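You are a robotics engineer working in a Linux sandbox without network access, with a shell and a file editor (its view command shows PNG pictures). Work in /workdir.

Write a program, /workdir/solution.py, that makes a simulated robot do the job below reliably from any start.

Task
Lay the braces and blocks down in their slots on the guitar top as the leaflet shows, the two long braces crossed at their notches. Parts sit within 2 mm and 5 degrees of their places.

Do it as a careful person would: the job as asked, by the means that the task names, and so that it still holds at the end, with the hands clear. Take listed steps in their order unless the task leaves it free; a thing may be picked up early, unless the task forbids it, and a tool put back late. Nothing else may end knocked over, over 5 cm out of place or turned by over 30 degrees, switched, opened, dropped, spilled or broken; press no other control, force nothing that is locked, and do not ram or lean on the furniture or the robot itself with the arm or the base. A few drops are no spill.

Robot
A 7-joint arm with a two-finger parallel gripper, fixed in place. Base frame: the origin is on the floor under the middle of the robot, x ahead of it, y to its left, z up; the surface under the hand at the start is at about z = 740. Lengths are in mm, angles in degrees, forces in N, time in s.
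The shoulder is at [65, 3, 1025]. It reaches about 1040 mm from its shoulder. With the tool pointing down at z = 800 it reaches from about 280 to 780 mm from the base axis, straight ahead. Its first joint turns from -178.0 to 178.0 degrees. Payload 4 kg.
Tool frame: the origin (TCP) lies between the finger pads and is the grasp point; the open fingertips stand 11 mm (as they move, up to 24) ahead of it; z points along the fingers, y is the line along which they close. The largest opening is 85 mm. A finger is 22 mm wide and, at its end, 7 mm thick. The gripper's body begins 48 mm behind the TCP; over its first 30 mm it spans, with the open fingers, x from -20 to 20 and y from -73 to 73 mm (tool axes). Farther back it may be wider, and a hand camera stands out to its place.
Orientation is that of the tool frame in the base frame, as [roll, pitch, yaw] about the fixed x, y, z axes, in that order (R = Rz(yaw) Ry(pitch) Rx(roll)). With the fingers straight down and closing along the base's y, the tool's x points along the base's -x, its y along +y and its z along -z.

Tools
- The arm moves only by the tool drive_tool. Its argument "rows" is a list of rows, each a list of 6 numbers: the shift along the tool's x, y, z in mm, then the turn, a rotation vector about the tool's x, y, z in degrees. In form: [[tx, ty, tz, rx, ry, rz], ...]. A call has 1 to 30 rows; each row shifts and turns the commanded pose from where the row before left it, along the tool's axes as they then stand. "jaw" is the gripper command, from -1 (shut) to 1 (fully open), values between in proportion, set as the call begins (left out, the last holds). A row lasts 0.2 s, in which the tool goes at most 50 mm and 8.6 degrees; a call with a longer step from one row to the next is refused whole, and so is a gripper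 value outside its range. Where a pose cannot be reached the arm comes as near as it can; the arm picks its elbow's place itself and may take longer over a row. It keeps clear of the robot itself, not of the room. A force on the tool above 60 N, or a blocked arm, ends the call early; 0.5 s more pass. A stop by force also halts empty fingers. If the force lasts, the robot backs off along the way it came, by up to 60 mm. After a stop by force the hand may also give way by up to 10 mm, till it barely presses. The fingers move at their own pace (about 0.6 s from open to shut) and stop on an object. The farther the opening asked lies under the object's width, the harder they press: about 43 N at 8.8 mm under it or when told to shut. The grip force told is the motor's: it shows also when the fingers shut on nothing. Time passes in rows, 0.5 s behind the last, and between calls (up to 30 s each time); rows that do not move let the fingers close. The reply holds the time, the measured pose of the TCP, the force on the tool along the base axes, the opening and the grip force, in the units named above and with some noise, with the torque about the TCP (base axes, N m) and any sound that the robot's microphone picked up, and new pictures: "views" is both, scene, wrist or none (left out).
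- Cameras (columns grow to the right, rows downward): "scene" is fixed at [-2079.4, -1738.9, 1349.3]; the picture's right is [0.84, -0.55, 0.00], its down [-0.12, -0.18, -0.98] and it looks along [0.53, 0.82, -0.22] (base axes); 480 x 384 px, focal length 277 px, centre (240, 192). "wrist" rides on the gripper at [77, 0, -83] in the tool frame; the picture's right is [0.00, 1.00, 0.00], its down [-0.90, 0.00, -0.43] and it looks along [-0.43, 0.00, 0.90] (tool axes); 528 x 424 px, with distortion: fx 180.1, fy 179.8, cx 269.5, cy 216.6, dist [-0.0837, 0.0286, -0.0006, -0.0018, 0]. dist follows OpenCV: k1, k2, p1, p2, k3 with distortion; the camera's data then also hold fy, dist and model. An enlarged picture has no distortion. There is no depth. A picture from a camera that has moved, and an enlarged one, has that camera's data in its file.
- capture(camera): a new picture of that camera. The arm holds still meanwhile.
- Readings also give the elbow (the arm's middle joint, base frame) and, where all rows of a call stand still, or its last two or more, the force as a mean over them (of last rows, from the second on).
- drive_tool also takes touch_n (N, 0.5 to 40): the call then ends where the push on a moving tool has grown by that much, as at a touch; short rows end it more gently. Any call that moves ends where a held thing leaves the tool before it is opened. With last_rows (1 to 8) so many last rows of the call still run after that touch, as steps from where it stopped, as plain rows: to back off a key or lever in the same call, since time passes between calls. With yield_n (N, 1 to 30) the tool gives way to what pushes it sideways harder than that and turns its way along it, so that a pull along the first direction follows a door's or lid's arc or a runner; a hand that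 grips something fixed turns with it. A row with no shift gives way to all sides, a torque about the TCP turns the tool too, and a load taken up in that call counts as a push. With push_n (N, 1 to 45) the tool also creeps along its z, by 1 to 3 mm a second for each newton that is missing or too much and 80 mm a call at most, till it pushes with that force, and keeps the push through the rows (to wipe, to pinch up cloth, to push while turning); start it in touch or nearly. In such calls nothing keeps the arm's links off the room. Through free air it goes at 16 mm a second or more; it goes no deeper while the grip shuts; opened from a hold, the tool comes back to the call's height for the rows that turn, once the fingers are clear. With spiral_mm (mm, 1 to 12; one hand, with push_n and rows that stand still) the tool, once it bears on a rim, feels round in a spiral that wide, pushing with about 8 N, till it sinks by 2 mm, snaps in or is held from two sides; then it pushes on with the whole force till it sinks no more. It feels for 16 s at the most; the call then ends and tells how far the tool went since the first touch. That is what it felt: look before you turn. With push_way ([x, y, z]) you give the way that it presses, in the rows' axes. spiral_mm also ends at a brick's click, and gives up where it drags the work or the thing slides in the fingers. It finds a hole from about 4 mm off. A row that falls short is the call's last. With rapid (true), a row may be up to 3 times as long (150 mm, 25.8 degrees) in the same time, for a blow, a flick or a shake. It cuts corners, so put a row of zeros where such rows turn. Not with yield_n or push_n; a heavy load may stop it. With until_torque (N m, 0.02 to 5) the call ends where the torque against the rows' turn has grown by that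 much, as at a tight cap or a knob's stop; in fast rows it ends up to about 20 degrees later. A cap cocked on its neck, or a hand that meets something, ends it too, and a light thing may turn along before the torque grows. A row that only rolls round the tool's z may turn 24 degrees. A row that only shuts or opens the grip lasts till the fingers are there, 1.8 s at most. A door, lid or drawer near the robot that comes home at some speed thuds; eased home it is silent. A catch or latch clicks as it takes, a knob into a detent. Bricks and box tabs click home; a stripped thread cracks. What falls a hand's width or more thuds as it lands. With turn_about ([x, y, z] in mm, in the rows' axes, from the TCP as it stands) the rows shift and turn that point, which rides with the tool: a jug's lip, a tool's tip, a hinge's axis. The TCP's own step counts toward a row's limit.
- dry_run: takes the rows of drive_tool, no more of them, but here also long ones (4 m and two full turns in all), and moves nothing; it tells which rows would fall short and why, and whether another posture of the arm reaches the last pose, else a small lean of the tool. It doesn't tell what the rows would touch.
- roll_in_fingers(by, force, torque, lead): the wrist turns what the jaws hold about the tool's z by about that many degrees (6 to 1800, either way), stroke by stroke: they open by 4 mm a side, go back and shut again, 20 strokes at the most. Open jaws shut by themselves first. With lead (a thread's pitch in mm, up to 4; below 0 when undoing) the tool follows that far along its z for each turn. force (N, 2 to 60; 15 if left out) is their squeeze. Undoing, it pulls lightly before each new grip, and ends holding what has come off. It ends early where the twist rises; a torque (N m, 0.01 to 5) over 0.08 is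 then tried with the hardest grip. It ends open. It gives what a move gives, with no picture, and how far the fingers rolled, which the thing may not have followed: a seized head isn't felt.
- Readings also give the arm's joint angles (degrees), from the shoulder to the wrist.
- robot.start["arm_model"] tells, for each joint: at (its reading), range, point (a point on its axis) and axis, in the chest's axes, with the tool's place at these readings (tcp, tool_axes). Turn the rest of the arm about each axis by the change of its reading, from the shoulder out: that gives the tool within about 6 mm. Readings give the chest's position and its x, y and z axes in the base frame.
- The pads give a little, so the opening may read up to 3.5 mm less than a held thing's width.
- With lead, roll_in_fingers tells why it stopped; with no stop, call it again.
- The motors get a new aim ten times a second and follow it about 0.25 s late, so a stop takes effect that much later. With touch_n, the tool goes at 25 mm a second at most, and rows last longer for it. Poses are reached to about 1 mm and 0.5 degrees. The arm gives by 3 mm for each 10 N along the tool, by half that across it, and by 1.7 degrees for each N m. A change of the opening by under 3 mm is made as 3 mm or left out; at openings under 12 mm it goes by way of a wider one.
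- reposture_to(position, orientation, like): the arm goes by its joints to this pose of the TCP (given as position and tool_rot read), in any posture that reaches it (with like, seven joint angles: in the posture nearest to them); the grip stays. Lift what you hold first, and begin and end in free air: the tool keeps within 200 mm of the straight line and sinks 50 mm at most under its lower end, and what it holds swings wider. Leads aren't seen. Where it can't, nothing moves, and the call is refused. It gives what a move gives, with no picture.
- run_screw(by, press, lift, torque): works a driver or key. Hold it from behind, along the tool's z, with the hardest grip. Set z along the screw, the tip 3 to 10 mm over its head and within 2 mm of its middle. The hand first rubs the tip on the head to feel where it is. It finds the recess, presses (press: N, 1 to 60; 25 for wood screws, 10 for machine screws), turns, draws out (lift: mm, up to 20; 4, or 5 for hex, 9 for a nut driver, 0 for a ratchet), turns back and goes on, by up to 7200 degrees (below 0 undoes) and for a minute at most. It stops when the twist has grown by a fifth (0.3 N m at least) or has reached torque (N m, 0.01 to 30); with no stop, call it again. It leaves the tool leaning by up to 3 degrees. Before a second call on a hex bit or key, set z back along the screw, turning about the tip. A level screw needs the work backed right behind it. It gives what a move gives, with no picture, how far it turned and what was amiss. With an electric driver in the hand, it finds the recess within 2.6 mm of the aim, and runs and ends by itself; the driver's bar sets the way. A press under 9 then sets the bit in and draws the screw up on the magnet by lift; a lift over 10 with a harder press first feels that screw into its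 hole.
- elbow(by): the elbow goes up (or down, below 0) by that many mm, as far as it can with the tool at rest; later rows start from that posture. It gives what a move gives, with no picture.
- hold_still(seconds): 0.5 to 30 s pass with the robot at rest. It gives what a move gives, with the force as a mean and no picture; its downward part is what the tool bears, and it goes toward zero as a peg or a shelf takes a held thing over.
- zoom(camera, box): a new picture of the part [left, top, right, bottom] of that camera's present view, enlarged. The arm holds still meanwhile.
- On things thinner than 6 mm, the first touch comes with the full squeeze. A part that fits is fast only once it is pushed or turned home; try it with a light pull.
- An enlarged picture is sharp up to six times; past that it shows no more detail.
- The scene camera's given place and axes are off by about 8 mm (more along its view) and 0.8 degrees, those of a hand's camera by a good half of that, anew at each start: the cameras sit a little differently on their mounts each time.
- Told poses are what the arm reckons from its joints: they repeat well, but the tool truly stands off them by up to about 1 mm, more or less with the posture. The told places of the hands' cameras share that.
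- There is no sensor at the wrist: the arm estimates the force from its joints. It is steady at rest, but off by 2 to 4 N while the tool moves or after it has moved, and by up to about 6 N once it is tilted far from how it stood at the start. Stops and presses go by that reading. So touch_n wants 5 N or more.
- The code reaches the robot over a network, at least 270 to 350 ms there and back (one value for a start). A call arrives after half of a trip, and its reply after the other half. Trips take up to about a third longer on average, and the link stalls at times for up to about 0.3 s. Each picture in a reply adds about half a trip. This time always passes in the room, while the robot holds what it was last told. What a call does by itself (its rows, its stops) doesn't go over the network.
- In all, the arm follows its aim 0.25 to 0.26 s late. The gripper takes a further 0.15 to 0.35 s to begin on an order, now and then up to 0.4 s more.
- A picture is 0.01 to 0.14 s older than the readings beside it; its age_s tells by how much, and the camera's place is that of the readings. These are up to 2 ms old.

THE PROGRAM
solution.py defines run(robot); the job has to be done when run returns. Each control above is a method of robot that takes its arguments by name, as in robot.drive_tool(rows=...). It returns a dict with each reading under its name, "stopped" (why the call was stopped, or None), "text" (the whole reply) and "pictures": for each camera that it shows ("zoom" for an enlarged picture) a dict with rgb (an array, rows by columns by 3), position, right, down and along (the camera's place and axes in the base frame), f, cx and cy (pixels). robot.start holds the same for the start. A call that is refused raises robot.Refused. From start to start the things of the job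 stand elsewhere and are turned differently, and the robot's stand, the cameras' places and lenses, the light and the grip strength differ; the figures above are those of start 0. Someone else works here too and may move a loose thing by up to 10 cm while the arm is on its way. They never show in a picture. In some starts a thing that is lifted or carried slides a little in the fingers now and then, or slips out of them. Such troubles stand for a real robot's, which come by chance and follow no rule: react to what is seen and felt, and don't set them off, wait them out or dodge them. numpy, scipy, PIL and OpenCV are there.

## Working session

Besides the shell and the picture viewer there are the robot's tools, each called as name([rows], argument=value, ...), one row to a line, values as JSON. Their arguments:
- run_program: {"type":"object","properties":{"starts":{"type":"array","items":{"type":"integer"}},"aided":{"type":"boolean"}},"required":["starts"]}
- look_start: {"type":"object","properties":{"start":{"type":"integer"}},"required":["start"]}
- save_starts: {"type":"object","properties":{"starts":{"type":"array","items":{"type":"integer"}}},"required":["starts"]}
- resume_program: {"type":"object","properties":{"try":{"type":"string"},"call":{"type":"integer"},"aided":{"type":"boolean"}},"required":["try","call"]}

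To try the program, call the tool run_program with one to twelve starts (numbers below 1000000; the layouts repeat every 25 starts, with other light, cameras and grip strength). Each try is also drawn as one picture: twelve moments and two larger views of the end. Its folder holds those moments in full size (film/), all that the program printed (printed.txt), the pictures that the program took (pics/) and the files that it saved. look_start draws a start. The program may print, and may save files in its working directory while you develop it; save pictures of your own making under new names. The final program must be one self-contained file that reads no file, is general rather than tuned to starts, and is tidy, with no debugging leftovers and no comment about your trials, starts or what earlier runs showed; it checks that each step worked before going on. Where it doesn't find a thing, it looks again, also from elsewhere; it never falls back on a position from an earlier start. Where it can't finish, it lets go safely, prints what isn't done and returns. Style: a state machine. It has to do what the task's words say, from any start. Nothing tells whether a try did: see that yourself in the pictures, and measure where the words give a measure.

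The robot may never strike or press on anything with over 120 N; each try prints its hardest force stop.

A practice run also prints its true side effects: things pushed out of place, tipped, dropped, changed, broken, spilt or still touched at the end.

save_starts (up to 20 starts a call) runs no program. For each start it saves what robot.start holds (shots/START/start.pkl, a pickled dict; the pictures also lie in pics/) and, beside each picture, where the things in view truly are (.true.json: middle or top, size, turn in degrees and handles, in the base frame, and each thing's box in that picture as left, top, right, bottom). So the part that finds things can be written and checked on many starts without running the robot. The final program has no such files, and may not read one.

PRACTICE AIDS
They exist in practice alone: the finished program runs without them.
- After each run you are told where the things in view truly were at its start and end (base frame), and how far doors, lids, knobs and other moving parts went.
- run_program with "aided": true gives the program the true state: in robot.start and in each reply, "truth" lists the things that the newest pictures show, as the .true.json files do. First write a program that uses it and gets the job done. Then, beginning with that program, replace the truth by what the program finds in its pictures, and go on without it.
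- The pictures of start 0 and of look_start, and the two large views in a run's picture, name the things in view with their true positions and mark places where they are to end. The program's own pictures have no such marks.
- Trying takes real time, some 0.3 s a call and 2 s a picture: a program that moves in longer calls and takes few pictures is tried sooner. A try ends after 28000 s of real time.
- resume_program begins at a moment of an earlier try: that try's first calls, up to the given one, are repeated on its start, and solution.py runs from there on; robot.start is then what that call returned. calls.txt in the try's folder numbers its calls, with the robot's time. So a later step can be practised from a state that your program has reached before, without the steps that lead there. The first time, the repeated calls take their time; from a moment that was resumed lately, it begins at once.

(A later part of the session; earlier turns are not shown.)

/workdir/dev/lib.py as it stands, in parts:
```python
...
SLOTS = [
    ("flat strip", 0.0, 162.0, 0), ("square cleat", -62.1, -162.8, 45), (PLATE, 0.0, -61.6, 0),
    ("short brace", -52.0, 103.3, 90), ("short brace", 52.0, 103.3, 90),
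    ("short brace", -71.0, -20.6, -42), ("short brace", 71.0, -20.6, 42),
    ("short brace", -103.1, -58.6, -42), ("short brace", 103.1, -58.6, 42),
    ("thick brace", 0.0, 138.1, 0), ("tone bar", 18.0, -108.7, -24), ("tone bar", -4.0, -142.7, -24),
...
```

```bash
cd /workdir/dev && cat > t90.py <<'E'
import numpy as np
from lib import SLOTS
R={83:"346 450 -3;332 436 -87;235 547 45;431 345 -159;423 385 21;398 485 87;224 485 135;297 384 3;297 558 135;448 481 87;301 335 3;218 564 45;199 584 45;467 316 45;377 406 45;405 290 90",
84:"346 451 -3;331 437 -87;235 547 45;431 345 -159;423 385 21;297 558 135;223 486 135;298 384 3;447 480 -93;398 485 87;301 334 3;219 564 -135;198 583 45;467 316 45;377 406 46;405 290 180",
85:"463 124 -48;443 123 -132;454 270 0;471 23 156;448 -11 -24;505 235 90;556 72 42;524 111 42;349 73 -42;401 234 90;381 111 -42;453 294 -180;453 322 180;453 -57 0;453 70 0;391 -32 -135",
86:"310 416 -3;296 402 -87;200 511 45;395 309 21;387 349 -159;188 450 135;262 523 135;262 349 3;363 450 87;266 299 3;413 445 87;183 528 -135;164 549 45;432 280 45;342 370 45;369 254 -180",
88:"417 380 -3;403 366 -87;306 476 45;493 313 21;502 274 -159;469 414 87;372 263 3;368 314 3;368 488 135;294 414 135;518 409 87;289 493 45;270 513 45;538 245 45;448 335 45;476 220 -180",
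89:"463 74 -48;443 75 -132;453 220 0;449 -61 156;471 -27 -24;350 23 -42;556 23 42;505 186 90;524 61 42;401 185 90;381 61 -42;453 244 0;454 272 0;454 -107 0;452 20 0;391 -81 -135",
90:"346 380 -3;331 366 -87;235 476 45;432 274 21;423 314 -159;297 487 135;301 263 3;297 313 3;398 415 87;448 410 -93;224 414 135;219 493 45;199 512 -135;467 245 45;377 335 45;404 220 0",
91:"381 345 -3;367 331 -87;271 441 45;466 239 -159;458 279 -159;338 229 3;333 278 3;332 452 135;259 378 135;434 379 87;483 374 87;254 458 -135;234 478 -135;502 210 44;412 300 45;440 184 -180",
93:"462 -26 -48;443 -26 -132;454 120 0;449 -161 -24;471 -127 156;349 -77 -42;505 84 90;524 -39 42;381 -39 -42;401 85 91;556 -77 -138;453 144 180;453 172 180;454 -207 0;453 -81 0;391 -181 -45",
94:"381 415 -3;367 402 -87;271 512 45;458 349 21;467 310 -159;259 449 135;332 523 135;483 446 87;332 349 3;337 299 3;434 449 87;254 529 45;234 549 -135;502 280 45;413 370 45;439 255 0",
95:"563 124 -48;543 123 -132;554 270 0;549 -11 -24;571 22 156;624 111 41;449 73 -42;482 111 -42;501 234 90;605 235 90;656 73 42;554 294 0;554 322 0;554 -57 0;554 70 0;492 -31 -135",
96:"513 74 -48;493 73 -132;503 220 0;499 -61 -24;521 -27 156;432 62 -42;574 61 42;451 184 90;606 23 42;555 184 90;400 23 -42;503 244 0;503 272 0;503 -107 -180;503 20 0;441 -81 -45"}
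K=['long lower','long upper','thick','tone','tone']+['short']*6+['flat','neck','tail','bridge','square']
for s,t in R.items():
    P=np.array([r.split() for r in t.split(';')],float); h=P[0,2]+48; c,n=np.cos(np.radians(h)),np.sin(np.radians(h))
    S=np.array([q[1:3] for q in SLOTS])@np.array([[c,n],[-n,c]]); S+=P[:,:2].mean(0)-S.mean(0)
    d=np.linalg.norm(P[:,None,:2]-S,axis=2); j=d.argmin(1)
    assert len(set(j))==16 and all(SLOTS[a][0].startswith(k) for a,k in zip(j,K))
    a=[abs((p[2]-h-SLOTS[i][3]+m/2)%m-m/2) for p,i,m in zip(P,j,[180]*15+[90])]
    print(s,'worst mm',d.min(1).max().round(1),'worst deg',max(a))
E
python3 t90.py; cd ../runs; for s in 83 84 86 90 95; do echo $s $(grep -c . 067_start$s/calls.txt) $(grep -c reposture 067_start$s/calls.txt); done; sed -n 200,203p 067_start84/calls.txt; ls 067_start84/pics | wc -l
```

```text
83 worst mm 0.9 worst deg 0.0
84 worst mm 1.0 worst deg 1.0
85 worst mm 1.2 worst deg 0.0
86 worst mm 1.3 worst deg 0.0
88 worst mm 1.3 worst deg 0.0
89 worst mm 1.1 worst deg 0.0
90 worst mm 1.2 worst deg 0.0
91 worst mm 1.4 worst deg 1.0
93 worst mm 1.1 worst deg 1.0
94 worst mm 1.1 worst deg 0.0
95 worst mm 1.2 worst deg 1.0
96 worst mm 1.0 worst deg 0.0
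83 533 1
84 740 4
86 580 2
90 587 2
95 526 1
200 379.7 s drive_tool
201 380.0 s zoom
202 387.1 s drive_tool
203 388.3 s drive_tool
356
```

View /workdir/runs/067_start84/film.png

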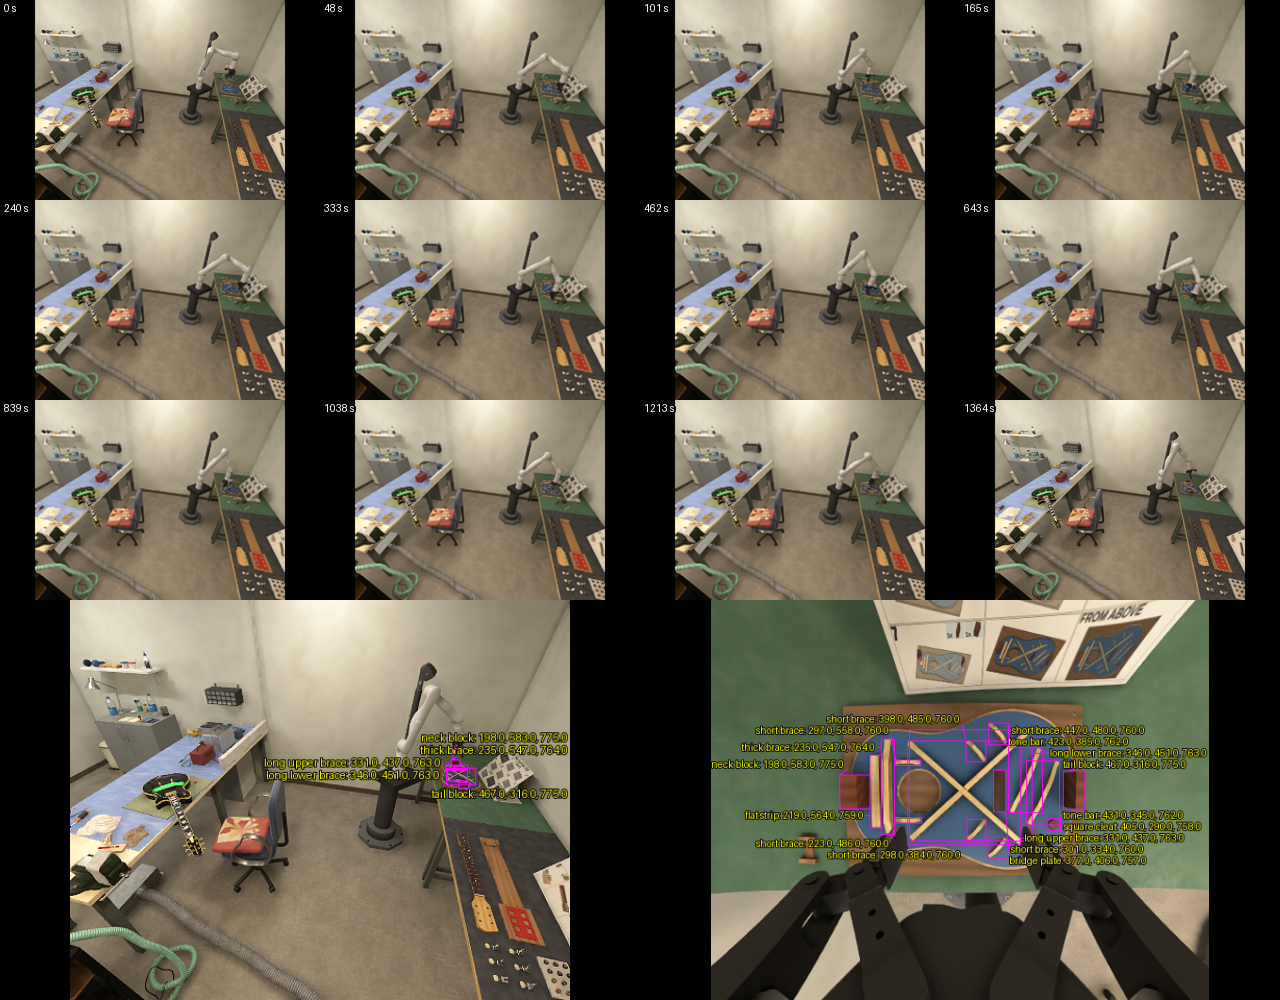

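```bash
cd /workdir/dev && cat > t91.py <<'E'
import cv2,glob,sys,numpy as np
s=sys.argv[1]; a,b=int(sys.argv[2]),int(sys.argv[3]); n=int(sys.argv[4]); w=1600//n
fs=sorted(glob.glob(f'../runs/067_start{s}/pics/*_zoom.png'),key=lambda f:int(f.split('/')[-1].split('_')[0]))
print(len(fs)); ims=[]
for i,f in list(enumerate(fs))[a:b]:
    im=cv2.resize(cv2.imread(f),(w,int(w*.8)),interpolation=cv2.INTER_AREA); cv2.putText(im,str(i),(2,14),0,.5,(0,255,255),1); ims.append(im)
ims+=[ims[0]*0]*(-len(ims)%n)
cv2.imwrite('../pics/a.png',np.vstack([np.hstack(ims[i:i+n]) for i in range(0,len(ims),n)]))
E
python3 t91.py 84 14 176 12
```

```text
176
```

View /workdir/pics/a.png

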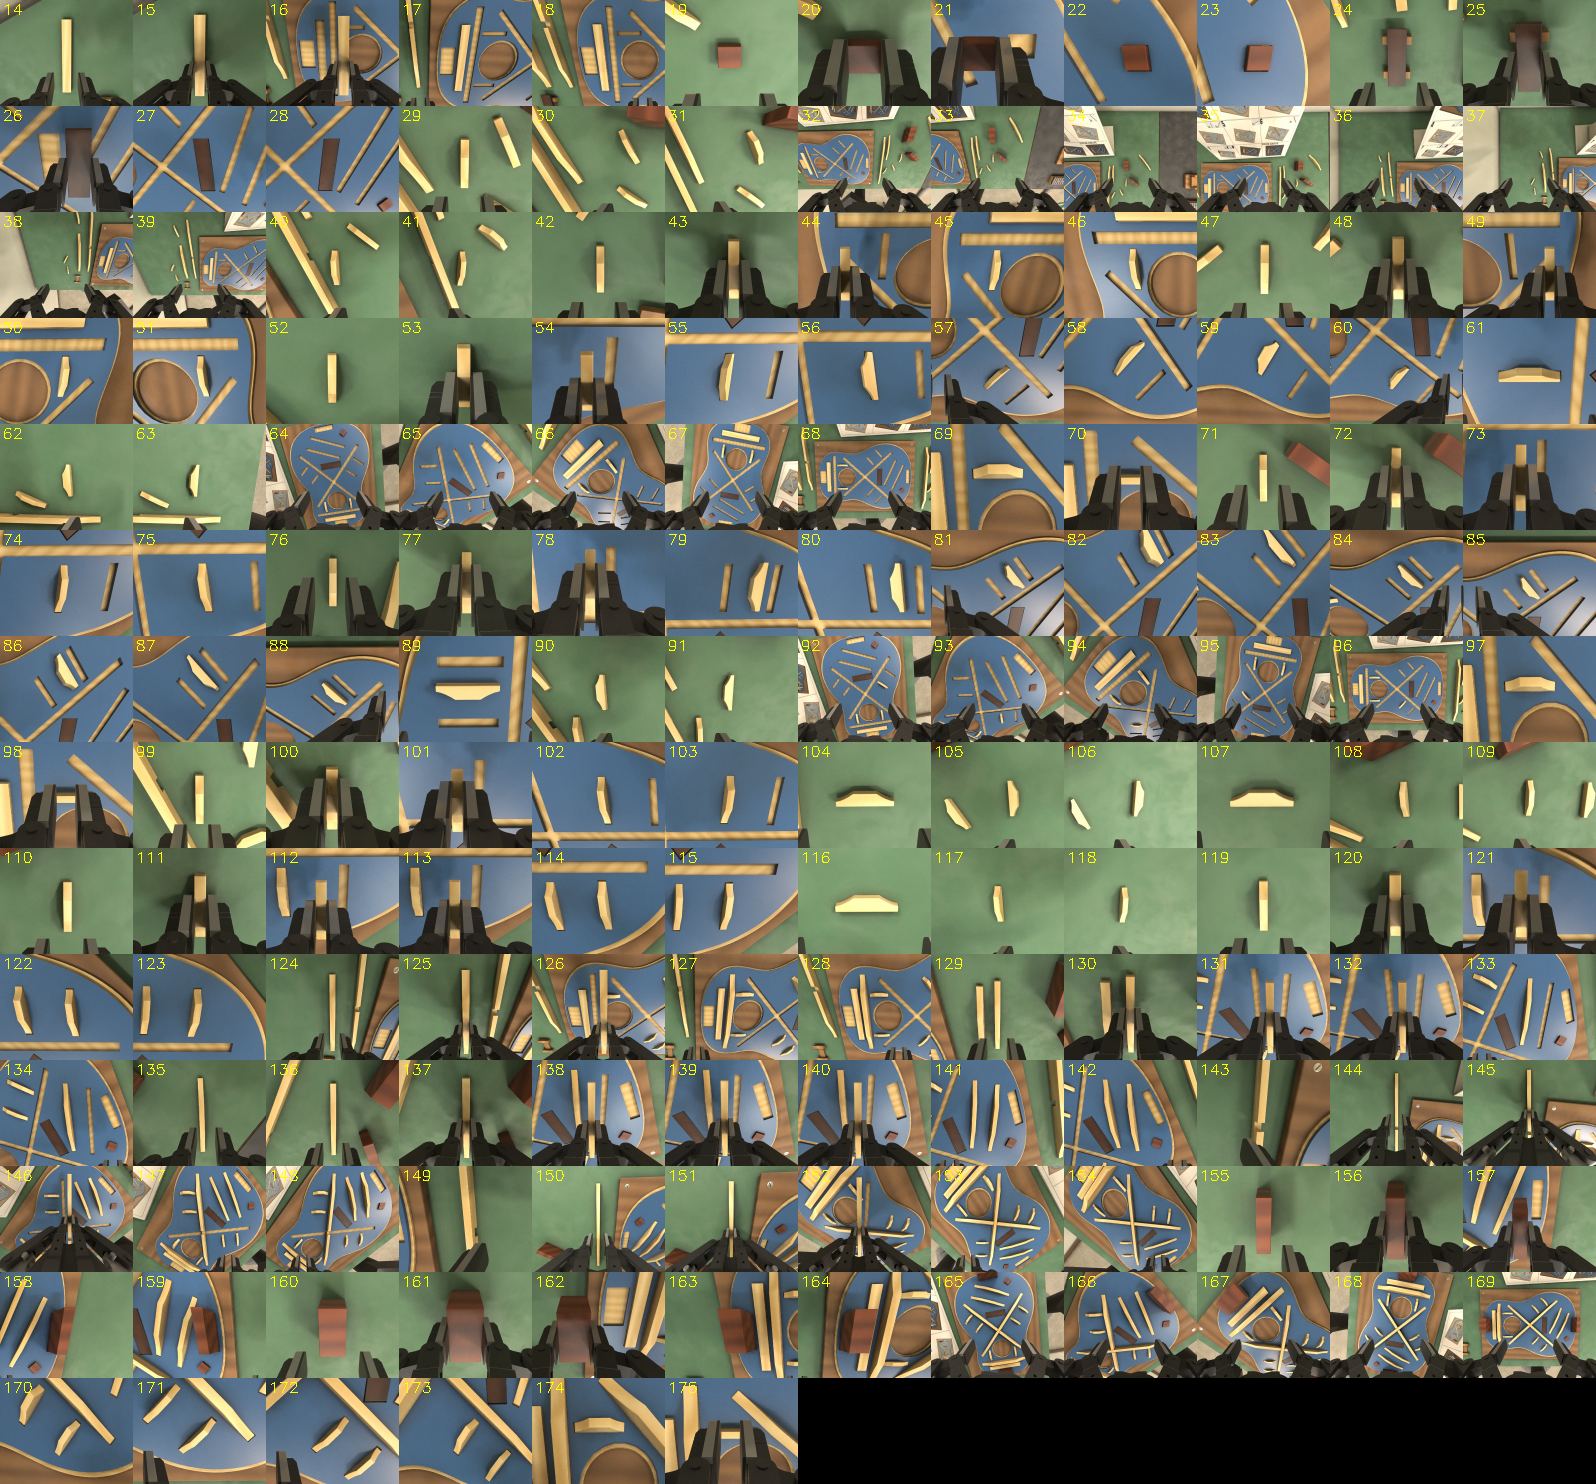

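```bash
cd /workdir/dev && for s in 83 85 86 88 89 90 91 93 94 95 96; do echo -n "$s:$(ls ../runs/067_start$s/pics/*_zoom.png | wc -l) "; done; for s in 83 90 86; do python3 t91.py $s 14 200 16; cp ../pics/a.png ../pics/s$s.png; done; for s in 95 96; do python3 t91.py $s 14 200 16; cp ../pics/a.png ../pics/s$s.png; done; python3 -c "
import cv2,numpy as np
for n,g in (('b',(83,90,86)),('c',(95,96))):
    cv2.imwrite(f'../pics/{n}.png',np.vstack([np.vstack([cv2.imread(f'../pics/s{s}.png'),np.full((8,1600,3),255,np.uint8)]) for s in g]))"
```

```text
83:109 85:102 86:141 88:104 89:103 90:137 91:102 93:104 94:104 95:109 96:114 109
137
141
109
114
```

View /workdir/pics/b.png

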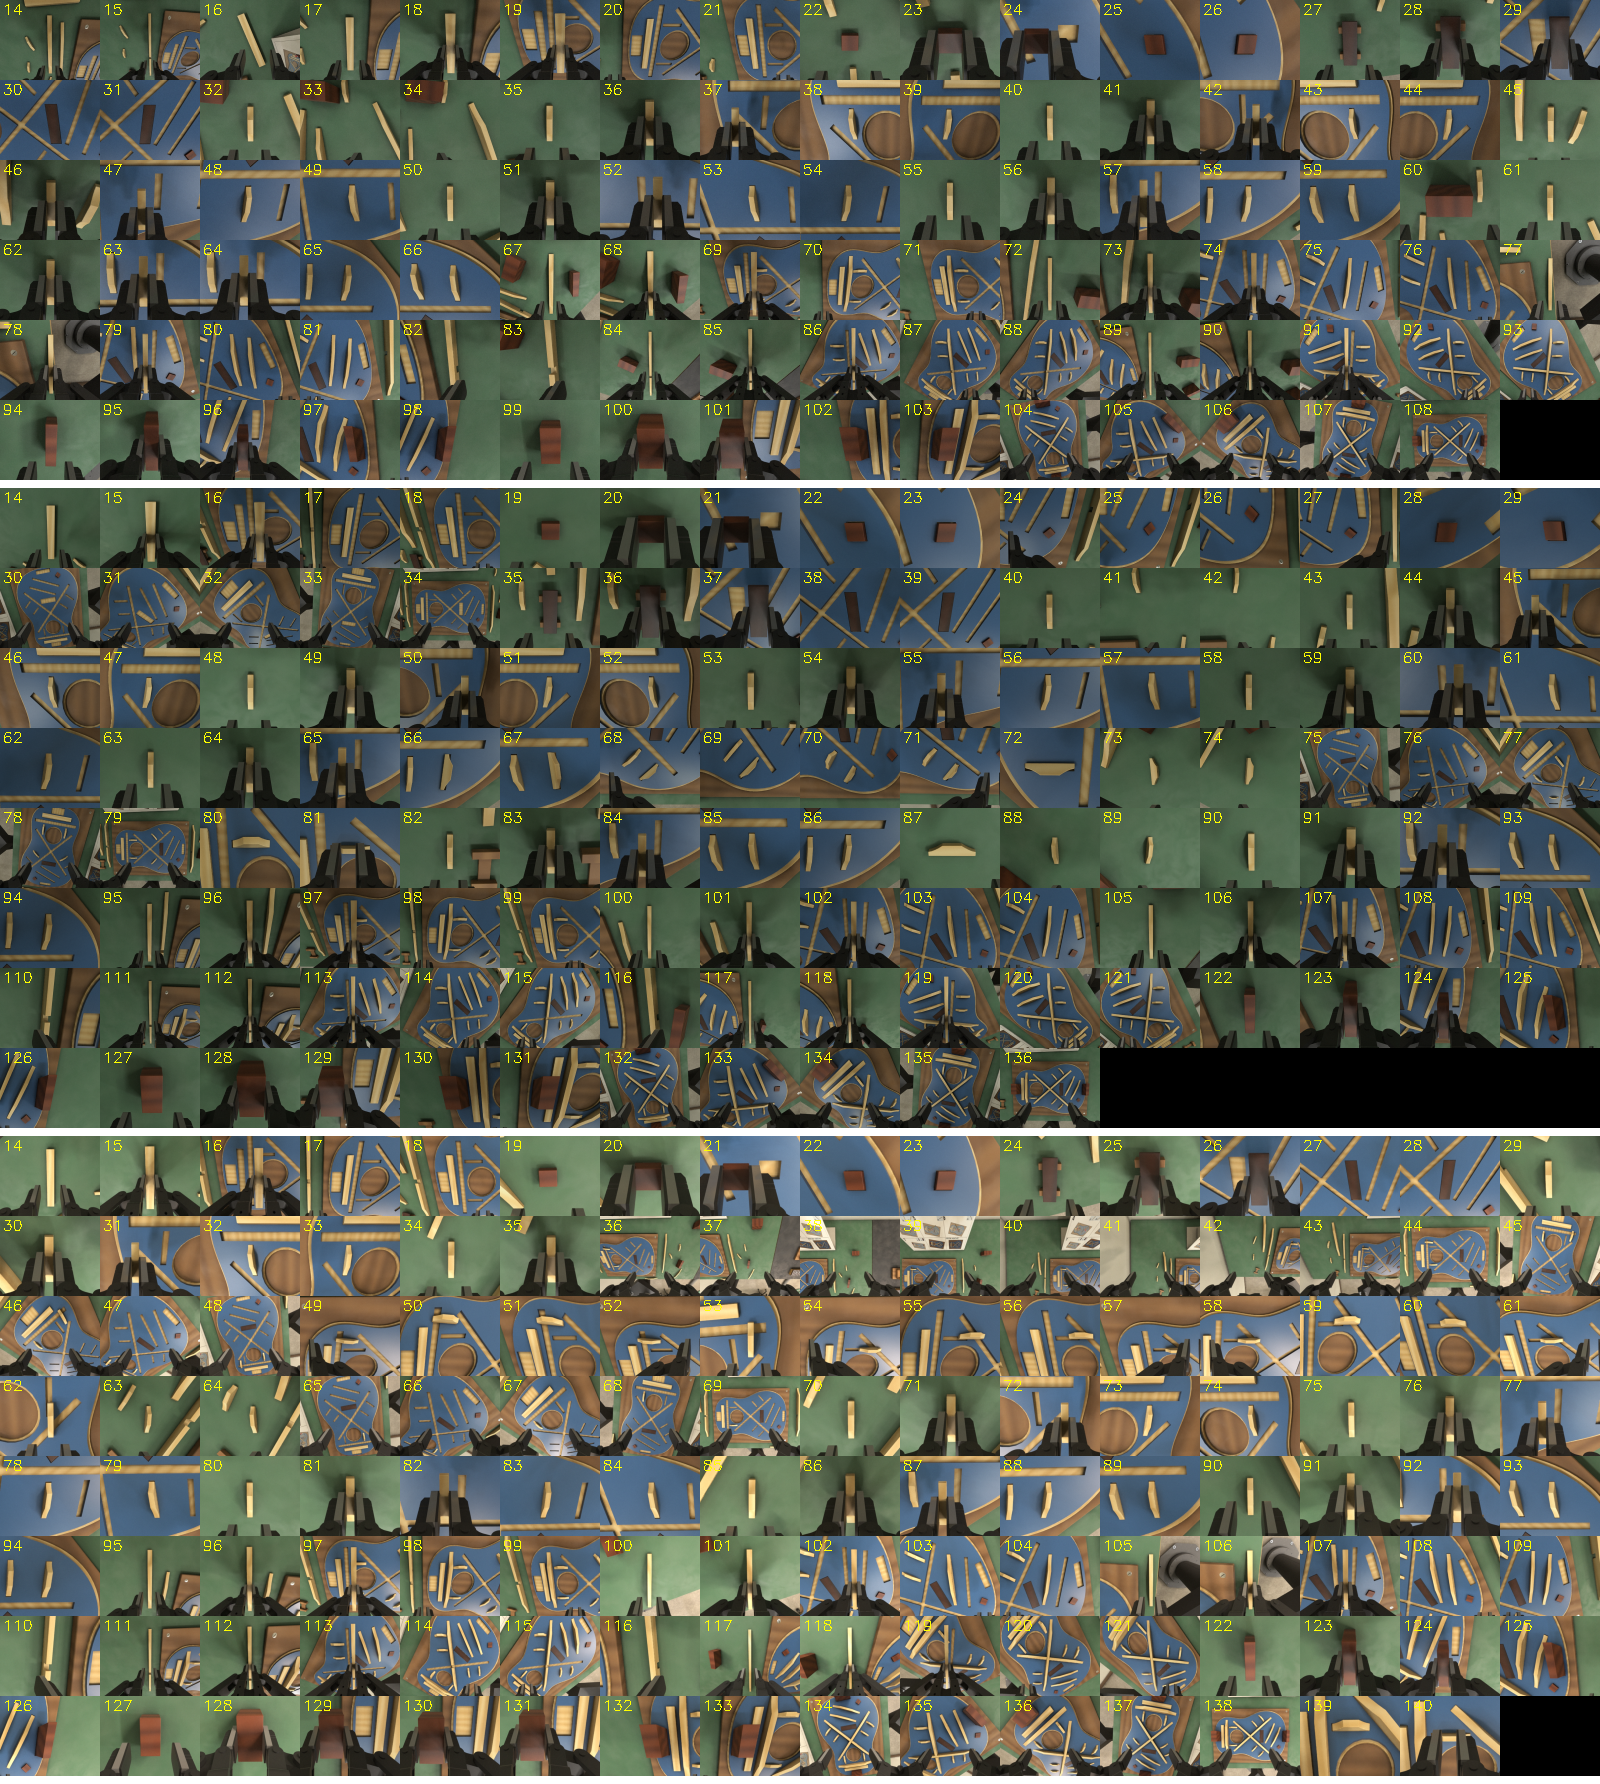

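View /workdir/pics/c.png

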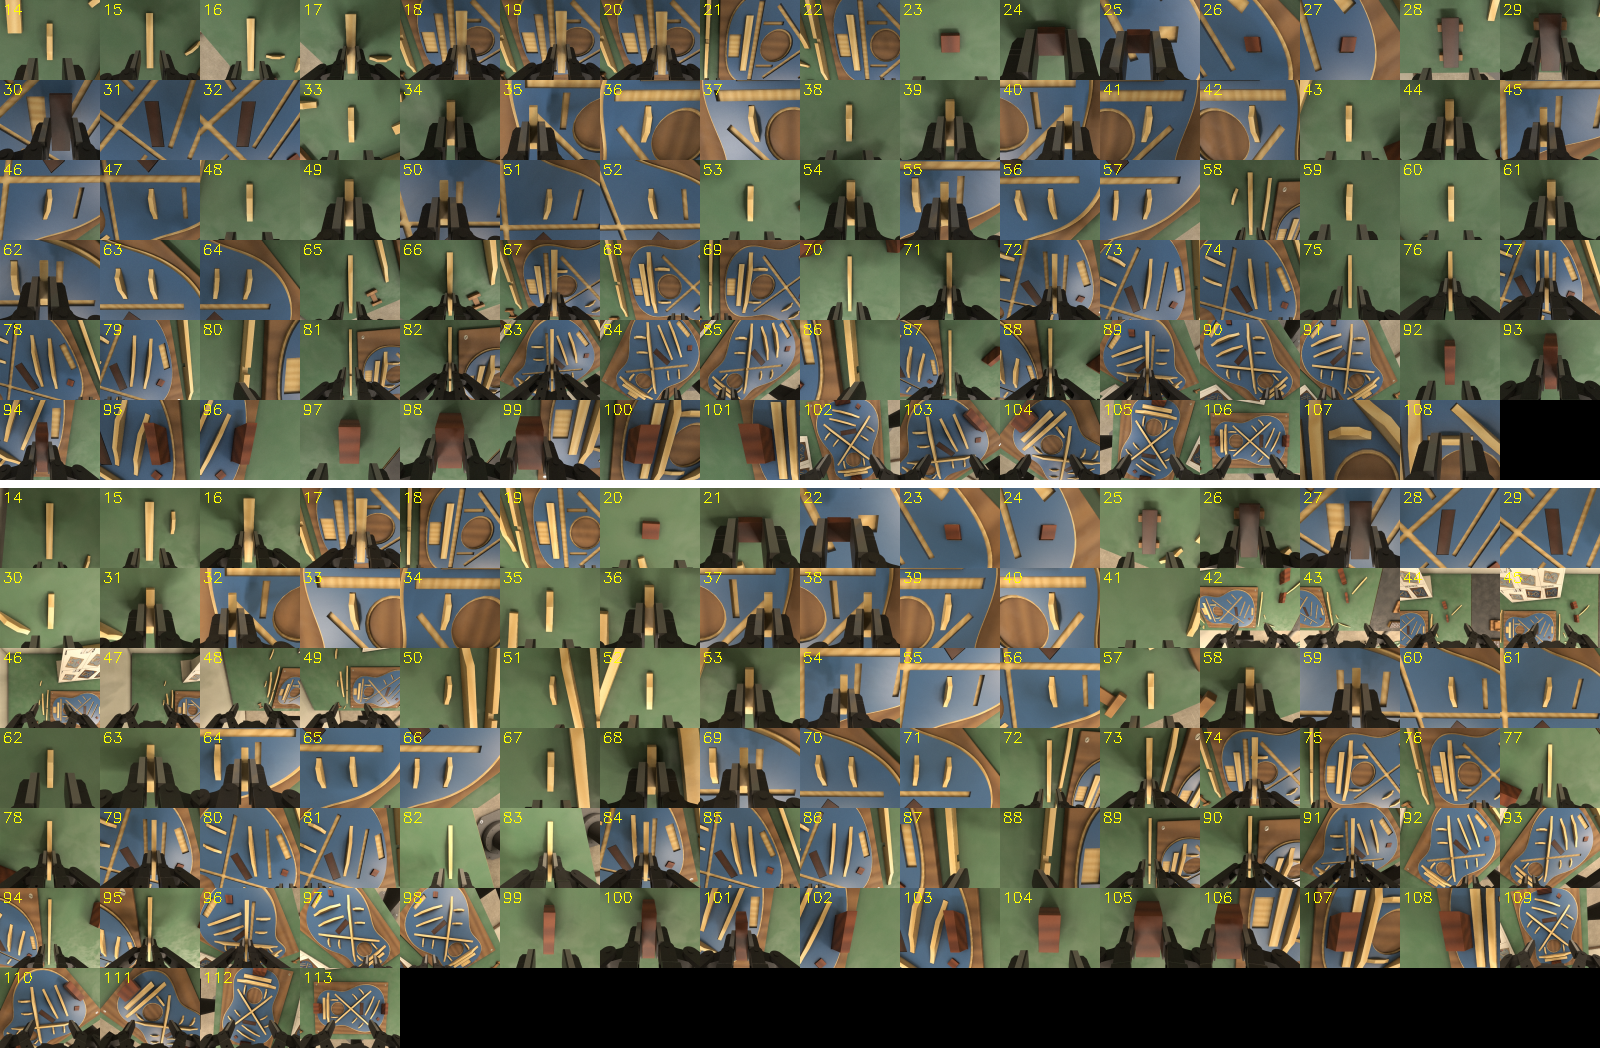

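```bash
cd /workdir/dev && awk '$1+0>=556 && $1+0<=573' ../runs/066_start120/log.txt | cut -c1-120; awk '$2+0>=556 && $2+0<=572' ../runs/066_start120/calls.txt; echo; awk '$1+0>=1058 && $1+0<=1075' ../runs/066_start115/log.txt | cut -c1-120; awk '$2+0>=1058 && $2+0<=1075' ../runs/066_start115/calls.txt; sed -n '/def drive/,/def look/p' p3_arm.py | head -75
```

```text
 556.3    sink 3.7 0 [ 0.08 -0.36 -0.9   0.1   0.    0.  ] [-1.1, 0.5, 0.4] 
 557.6    sink 1.9 0 [ 0.3  -0.16 -0.5   0.1   0.    0.  ] [-1.5, 0.4, 2.9] 
 557.6 state release 
 560.6 state press_home 
 566.3    touch [ 0.7  -0.08  0.14 -0.2  -0.1  -0.  ] [-2.2, -0.4, 1.5] 
 568.2 state check 
 570.2    at [-15, 49, -17, 74, 9, 54, 41] 
 570.2    reg [-0.34 -0.09  0.    0.    0.    0.01] 106 0.99 
300 556.3 s drive_tool
301 557.6 s drive_tool
302 559.4 s drive_tool
303 560.6 s drive_tool
304 561.7 s drive_tool
305 563.5 s drive_tool
306 566.3 s drive_tool
307 568.2 s drive_tool
308 570.2 s drive_tool
309 570.5 s zoom

1059.4    touch [ 0.64 -0.35  0.51  0.3  -0.1   0.08] [0.2, -0.5, 1.2] 
1059.4 state lower 
1062.6    sink 3.7 0 [-0.4   0.2  -1.3  -0.4   0.1   0.08] [-0.3, -0.2, 0.8] 
1063.9    sink 1.9 0 [-0.2   0.19 -0.4  -0.4   0.1   0.08] [-0.2, -1.0, 2.8] 
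1063.9 state release 
1067.0 state press_home 
1072.7    touch [ 0.25  0.6  -0.01 -0.   -0.1  -0.1 ] [0.2, -0.4, 2.2] 
1074.6 state check 
521 1059.4 s drive_tool
522 1060.7 s drive_tool
523 1062.6 s drive_tool
524 1063.9 s drive_tool
525 1065.7 s drive_tool
526 1067.0 s drive_tool
527 1068.2 s drive_tool
528 1069.9 s drive_tool
529 1072.7 s drive_tool
530 1074.6 s drive_tool
    def drive(self, poses, **options):
        """Run the poses as rows.  Tells whether the robot ended the call early."""
        for first in range(0, len(poses), 30):
            chunk = poses[first:first + 30]
            reply = self.note(self.robot.drive_tool(rows=self.rows(chunk), **options))
            self.command = self.tool if reply["stopped"] else chunk[-1]
            if reply["stopped"]:
                return True
        return False

    def move(self, *goals, speed=45.0, **options):
        """Go through free air.  Raises Blocked where the arm does not get there."""
        poses = self.path(goals, speed)
        for first in range(0, len(poses), 30):
            chunk = poses[first:first + 30]
            stopped = self.drive(chunk, **options)
            miss = untwist(inv(chunk[-1]) @ self.tool)
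            self.command = self.tool
            if stopped or np.linalg.norm(miss[:3]) > 15 or np.linalg.norm(miss[3:]) > 3:
                raise Blocked(self.reply["stopped"] or "the arm fell short of a pose")

    def trust(self, share):
        """Take that share of the difference between command and reading for a lasting one."""
        self.command = self.command @ twist(share * untwist(inv(self.command) @ self.tool))

    def descend(self, goal, heights):
        """Come down on the goal by stages, averaging out the arm's errors.  Tells of a touch."""
        for stage, height in enumerate(heights):
            if self.feel(raised(goal, height), 7, 5):
                return True
            self.trust(max(1 / (stage + 1), 0.4))
        return False

    def set_jaws(self, opening, rows=2):
        self.drive([self.command] * rows, jaw=jaw_for(opening))

    def feel(self, goal, force=6.0, step=2.0):
        """Creep to the goal, and tell whether a touch ended that."""
        return self.drive(self.path([goal], step), touch_n=force)

    def unwind(self, T):
        """Go by the joints to T, into the posture with the elbow up and the wrist mid-range."""
        roll, pitch, yaw = Rotation.from_matrix(T[:3, :3]).as_euler("xyz", degrees=True)
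        like = [self.bearing(T), 15, 0, 85, 0, 75, float(self.joints(T)[2])]
        self.note(self.robot.reposture_to(position=T[:3, 3].tolist(), orientation=[roll, pitch, yaw], like=like))
        self.command = self.tool

    # -------------------------------------------------------------- pictures
    def view(self, picture):
        """The picture as a view.  The camera's told place may lie ahead of the mount's, along its axis."""
        place = np.array(picture["position"]) - self.camera_ahead * np.array(picture["along"])
        return View(dict(picture, position=place), self.opening, self.mount_error)

    def look(self, points=None, box=None):
```

```bash
cd /workdir && cat > dev/probe.py <<'E'
import numpy as np
OPEN=%s
def run(robot):
    p=np.array(robot.start['position'])
    rows=[[0,0,-8,0,0,0]]+[[0,0,-26,0,0,0]]*2
    robot.drive_tool(rows=rows,**({'jaw':13/85*2-1} if OPEN else {}))
    r=robot.drive_tool(rows=[[0,0,-30,0,0,0]]*2,jaw=1,views='wrist')
    print('opening at start',robot.start['opening'],[(t['centre'],t['yaw'],t.get('tilt')) for t in r['truth'] if t['name']=='short brace' and np.linalg.norm((t['centre']-p)[:2])<25])
E
grep -n "^ABOVE\|ABOVE.*=\|def jaw_for" -A1 dev/p1_geo.py dev/p3_arm.py dev/p5_plan.py | head; sed 's/%s/True/' dev/probe.py > solution.py
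```

```text
dev/p3_arm.py:141:def jaw_for(opening):
dev/p3_arm.py-142-    return float(np.clip(opening / 42.5 - 1, -1, 1))
--
dev/p5_plan.py:4:ABOVE, HOVER, MOST_LEAN = 70.0, 32.0, 68.0
dev/p5_plan.py-5-ROLL_FROM, ROLL_ROOM, ROLL_GRIP, PINNING = 31.0, 82.0, 1.5, (6.0, 3.0)
```

resume_program(try="066_start120", call=306, aided=true)

```text
start 120: the program ran to its end; ended at 570 s after 2 calls; force stops 0; side effects: none; picture: runs/068_start120/film.png
truly, at the start (base frame, mm): long lower brace middle [580.0, 390.0, 748.0], turned -4.0 degrees; long upper brace middle [523.0, -115.0, 748.0], turned -2.0 degrees; thick brace middle [641.0, 431.0, 749.0], turned -1.0 degrees; tone bar middle [829.0, -156.0, 747.0], turned -54.0 degrees; tone bar middle [515.0, -328.0, 747.0], turned -169.0 degrees; short brace middle [443.0, -177.0, 745.0], turned 18.0 degrees; short brace middle [584.0, -178.0, 745.0], turned 23.0 degrees; short brace middle [657.0, -230.0, 745.0], turned 21.0 degrees; short brace middle [682.0, 475.0, 745.0], turned -26.0 degrees; neck block middle [627.0, -380.0, 760.0], turned 29.0 degrees; tail block middle [590.0, -258.0, 760.0], turned -40.0 degrees; square cleat middle [499.0, -251.0, 743.0], turned -120.0 degrees
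truly, at the end (base frame, mm): long lower brace middle [580.0, 390.0, 748.0], turned -4.0 degrees; long upper brace middle [523.0, -115.0, 748.0], turned -2.0 degrees; tone bar middle [829.0, -156.0, 747.0], turned -54.0 degrees; tone bar middle [515.0, -328.0, 747.0], turned -169.0 degrees; short brace middle [625.0, 111.0, 760.0], turned 42.0 degrees; short brace middle [482.0, 112.0, 760.0], turned -42.0 degrees; short brace middle [501.0, 235.0, 760.0], turned 90.0 degrees; short brace middle [605.0, 234.0, 760.0], turned 90.0 degrees; short brace middle [656.0, 73.0, 760.0], turned 42.0 degrees; flat strip middle [553.0, 294.0, 759.0], turned 0.0 degrees; neck block middle [627.0, -380.0, 760.0], turned 29.0 degrees; tail block middle [590.0, -258.0, 760.0], turned -40.0 degrees; bridge plate middle [553.0, 70.0, 757.0], turned 0.0 degrees; square cleat middle [490.0, -31.0, 758.0], turned -135.0 degrees; bracing leaflet middle [892.0, 245.0, 873.0], turned -99.0 degrees
opening at start 0.0 [([656.0, 73.0, 760.0], 42.0, 0)]
```

```bash
cd /workdir; ls; cp final_v2.py solution.py; rm -rf __pycache__; wc solution.py; ls dev; ls runs | tail -20
```

```text
all.txt
dev
dev_bak1
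dev_bak10
dev_bak2
dev_bak3
dev_bak4
dev_bak5
dev_bak6
dev_bak7
dev_bak8
dev_bak9
final_v1.py
final_v2.py
pics
runs
shots
solution.py
start0
  2228  14661 119882 solution.py
b10.txt
b2.txt
b3.txt
b4.txt
b5.txt
b6.txt
b7.txt
b8.txt
b9.txt
base.py
devlog.py
dl.py
e1.py
e10.py
e2.py
e3.py
e4.py
e5.py
e6.py
e7.py
e8.py
e9.py
ed.py
f.sh
fin.py
g.sh
g17.npy
h.sh
hh.sh
hook_cross.py
hook_drop.py
hook_probe.py
hook_roll.py
hook_roll2.py
hook_tilt.py
lg.sh
lg2.sh
lib.py
mk.sh
odd.sh
p1_geo.py
p2_vis.py
p2b_fit.py
p3_arm.py
p4_scene.py
p5_plan.py
p6_job.py
probe.py
res.py
rim.npy
side.txt
t1.py
t10.py
t11.py
t12.py
t13.py
t14.py
t15.py
t16.py
t17.py
t2.py
t20.py
t21.py
t23.py
t24.py
t25.py
t26.py
t27.py
t28.py
t29.py
t3.py
t30.py
t31.py
t32.py
t33.py
t34.py
t35.py
t36.py
t37.py
t38.py
t4.py
t40.py
t41.py
t42.py
t43.py
t44.py
t45.py
t46.py
t47.py
t48.py
t49.py
t5.py
t50.py
t51.py
t52.py
t53.py
t54.py
t55.py
t56.py
t57.py
t58.py
t59.py
t6.py
t60.py
t61.py
t62.py
t63.py
t64.py
t65.py
t66.py
t67.py
t68.py
t69.py
t7.py
t70.py
t71.py
t72.py
t73.py
t74.py
t75.py
t8.py
t80.py
t81.py
t82.py
t83.py
t84.py
t85.py
t86.py
t87.py
t88.py
t89.py
t9.py
t90.py
t91.py
tab.py
v0.py
vars.txt
x_fine.py
x_roll.py
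x_roll2.py
x_roll3.py
x_survey.py
066_start116
066_start117
066_start118
066_start119
066_start120
066_start121
066_start122
067_start83
067_start84
067_start85
067_start86
067_start88
067_start89
067_start90
067_start91
067_start93
067_start94
067_start95
067_start96
068_start120
```

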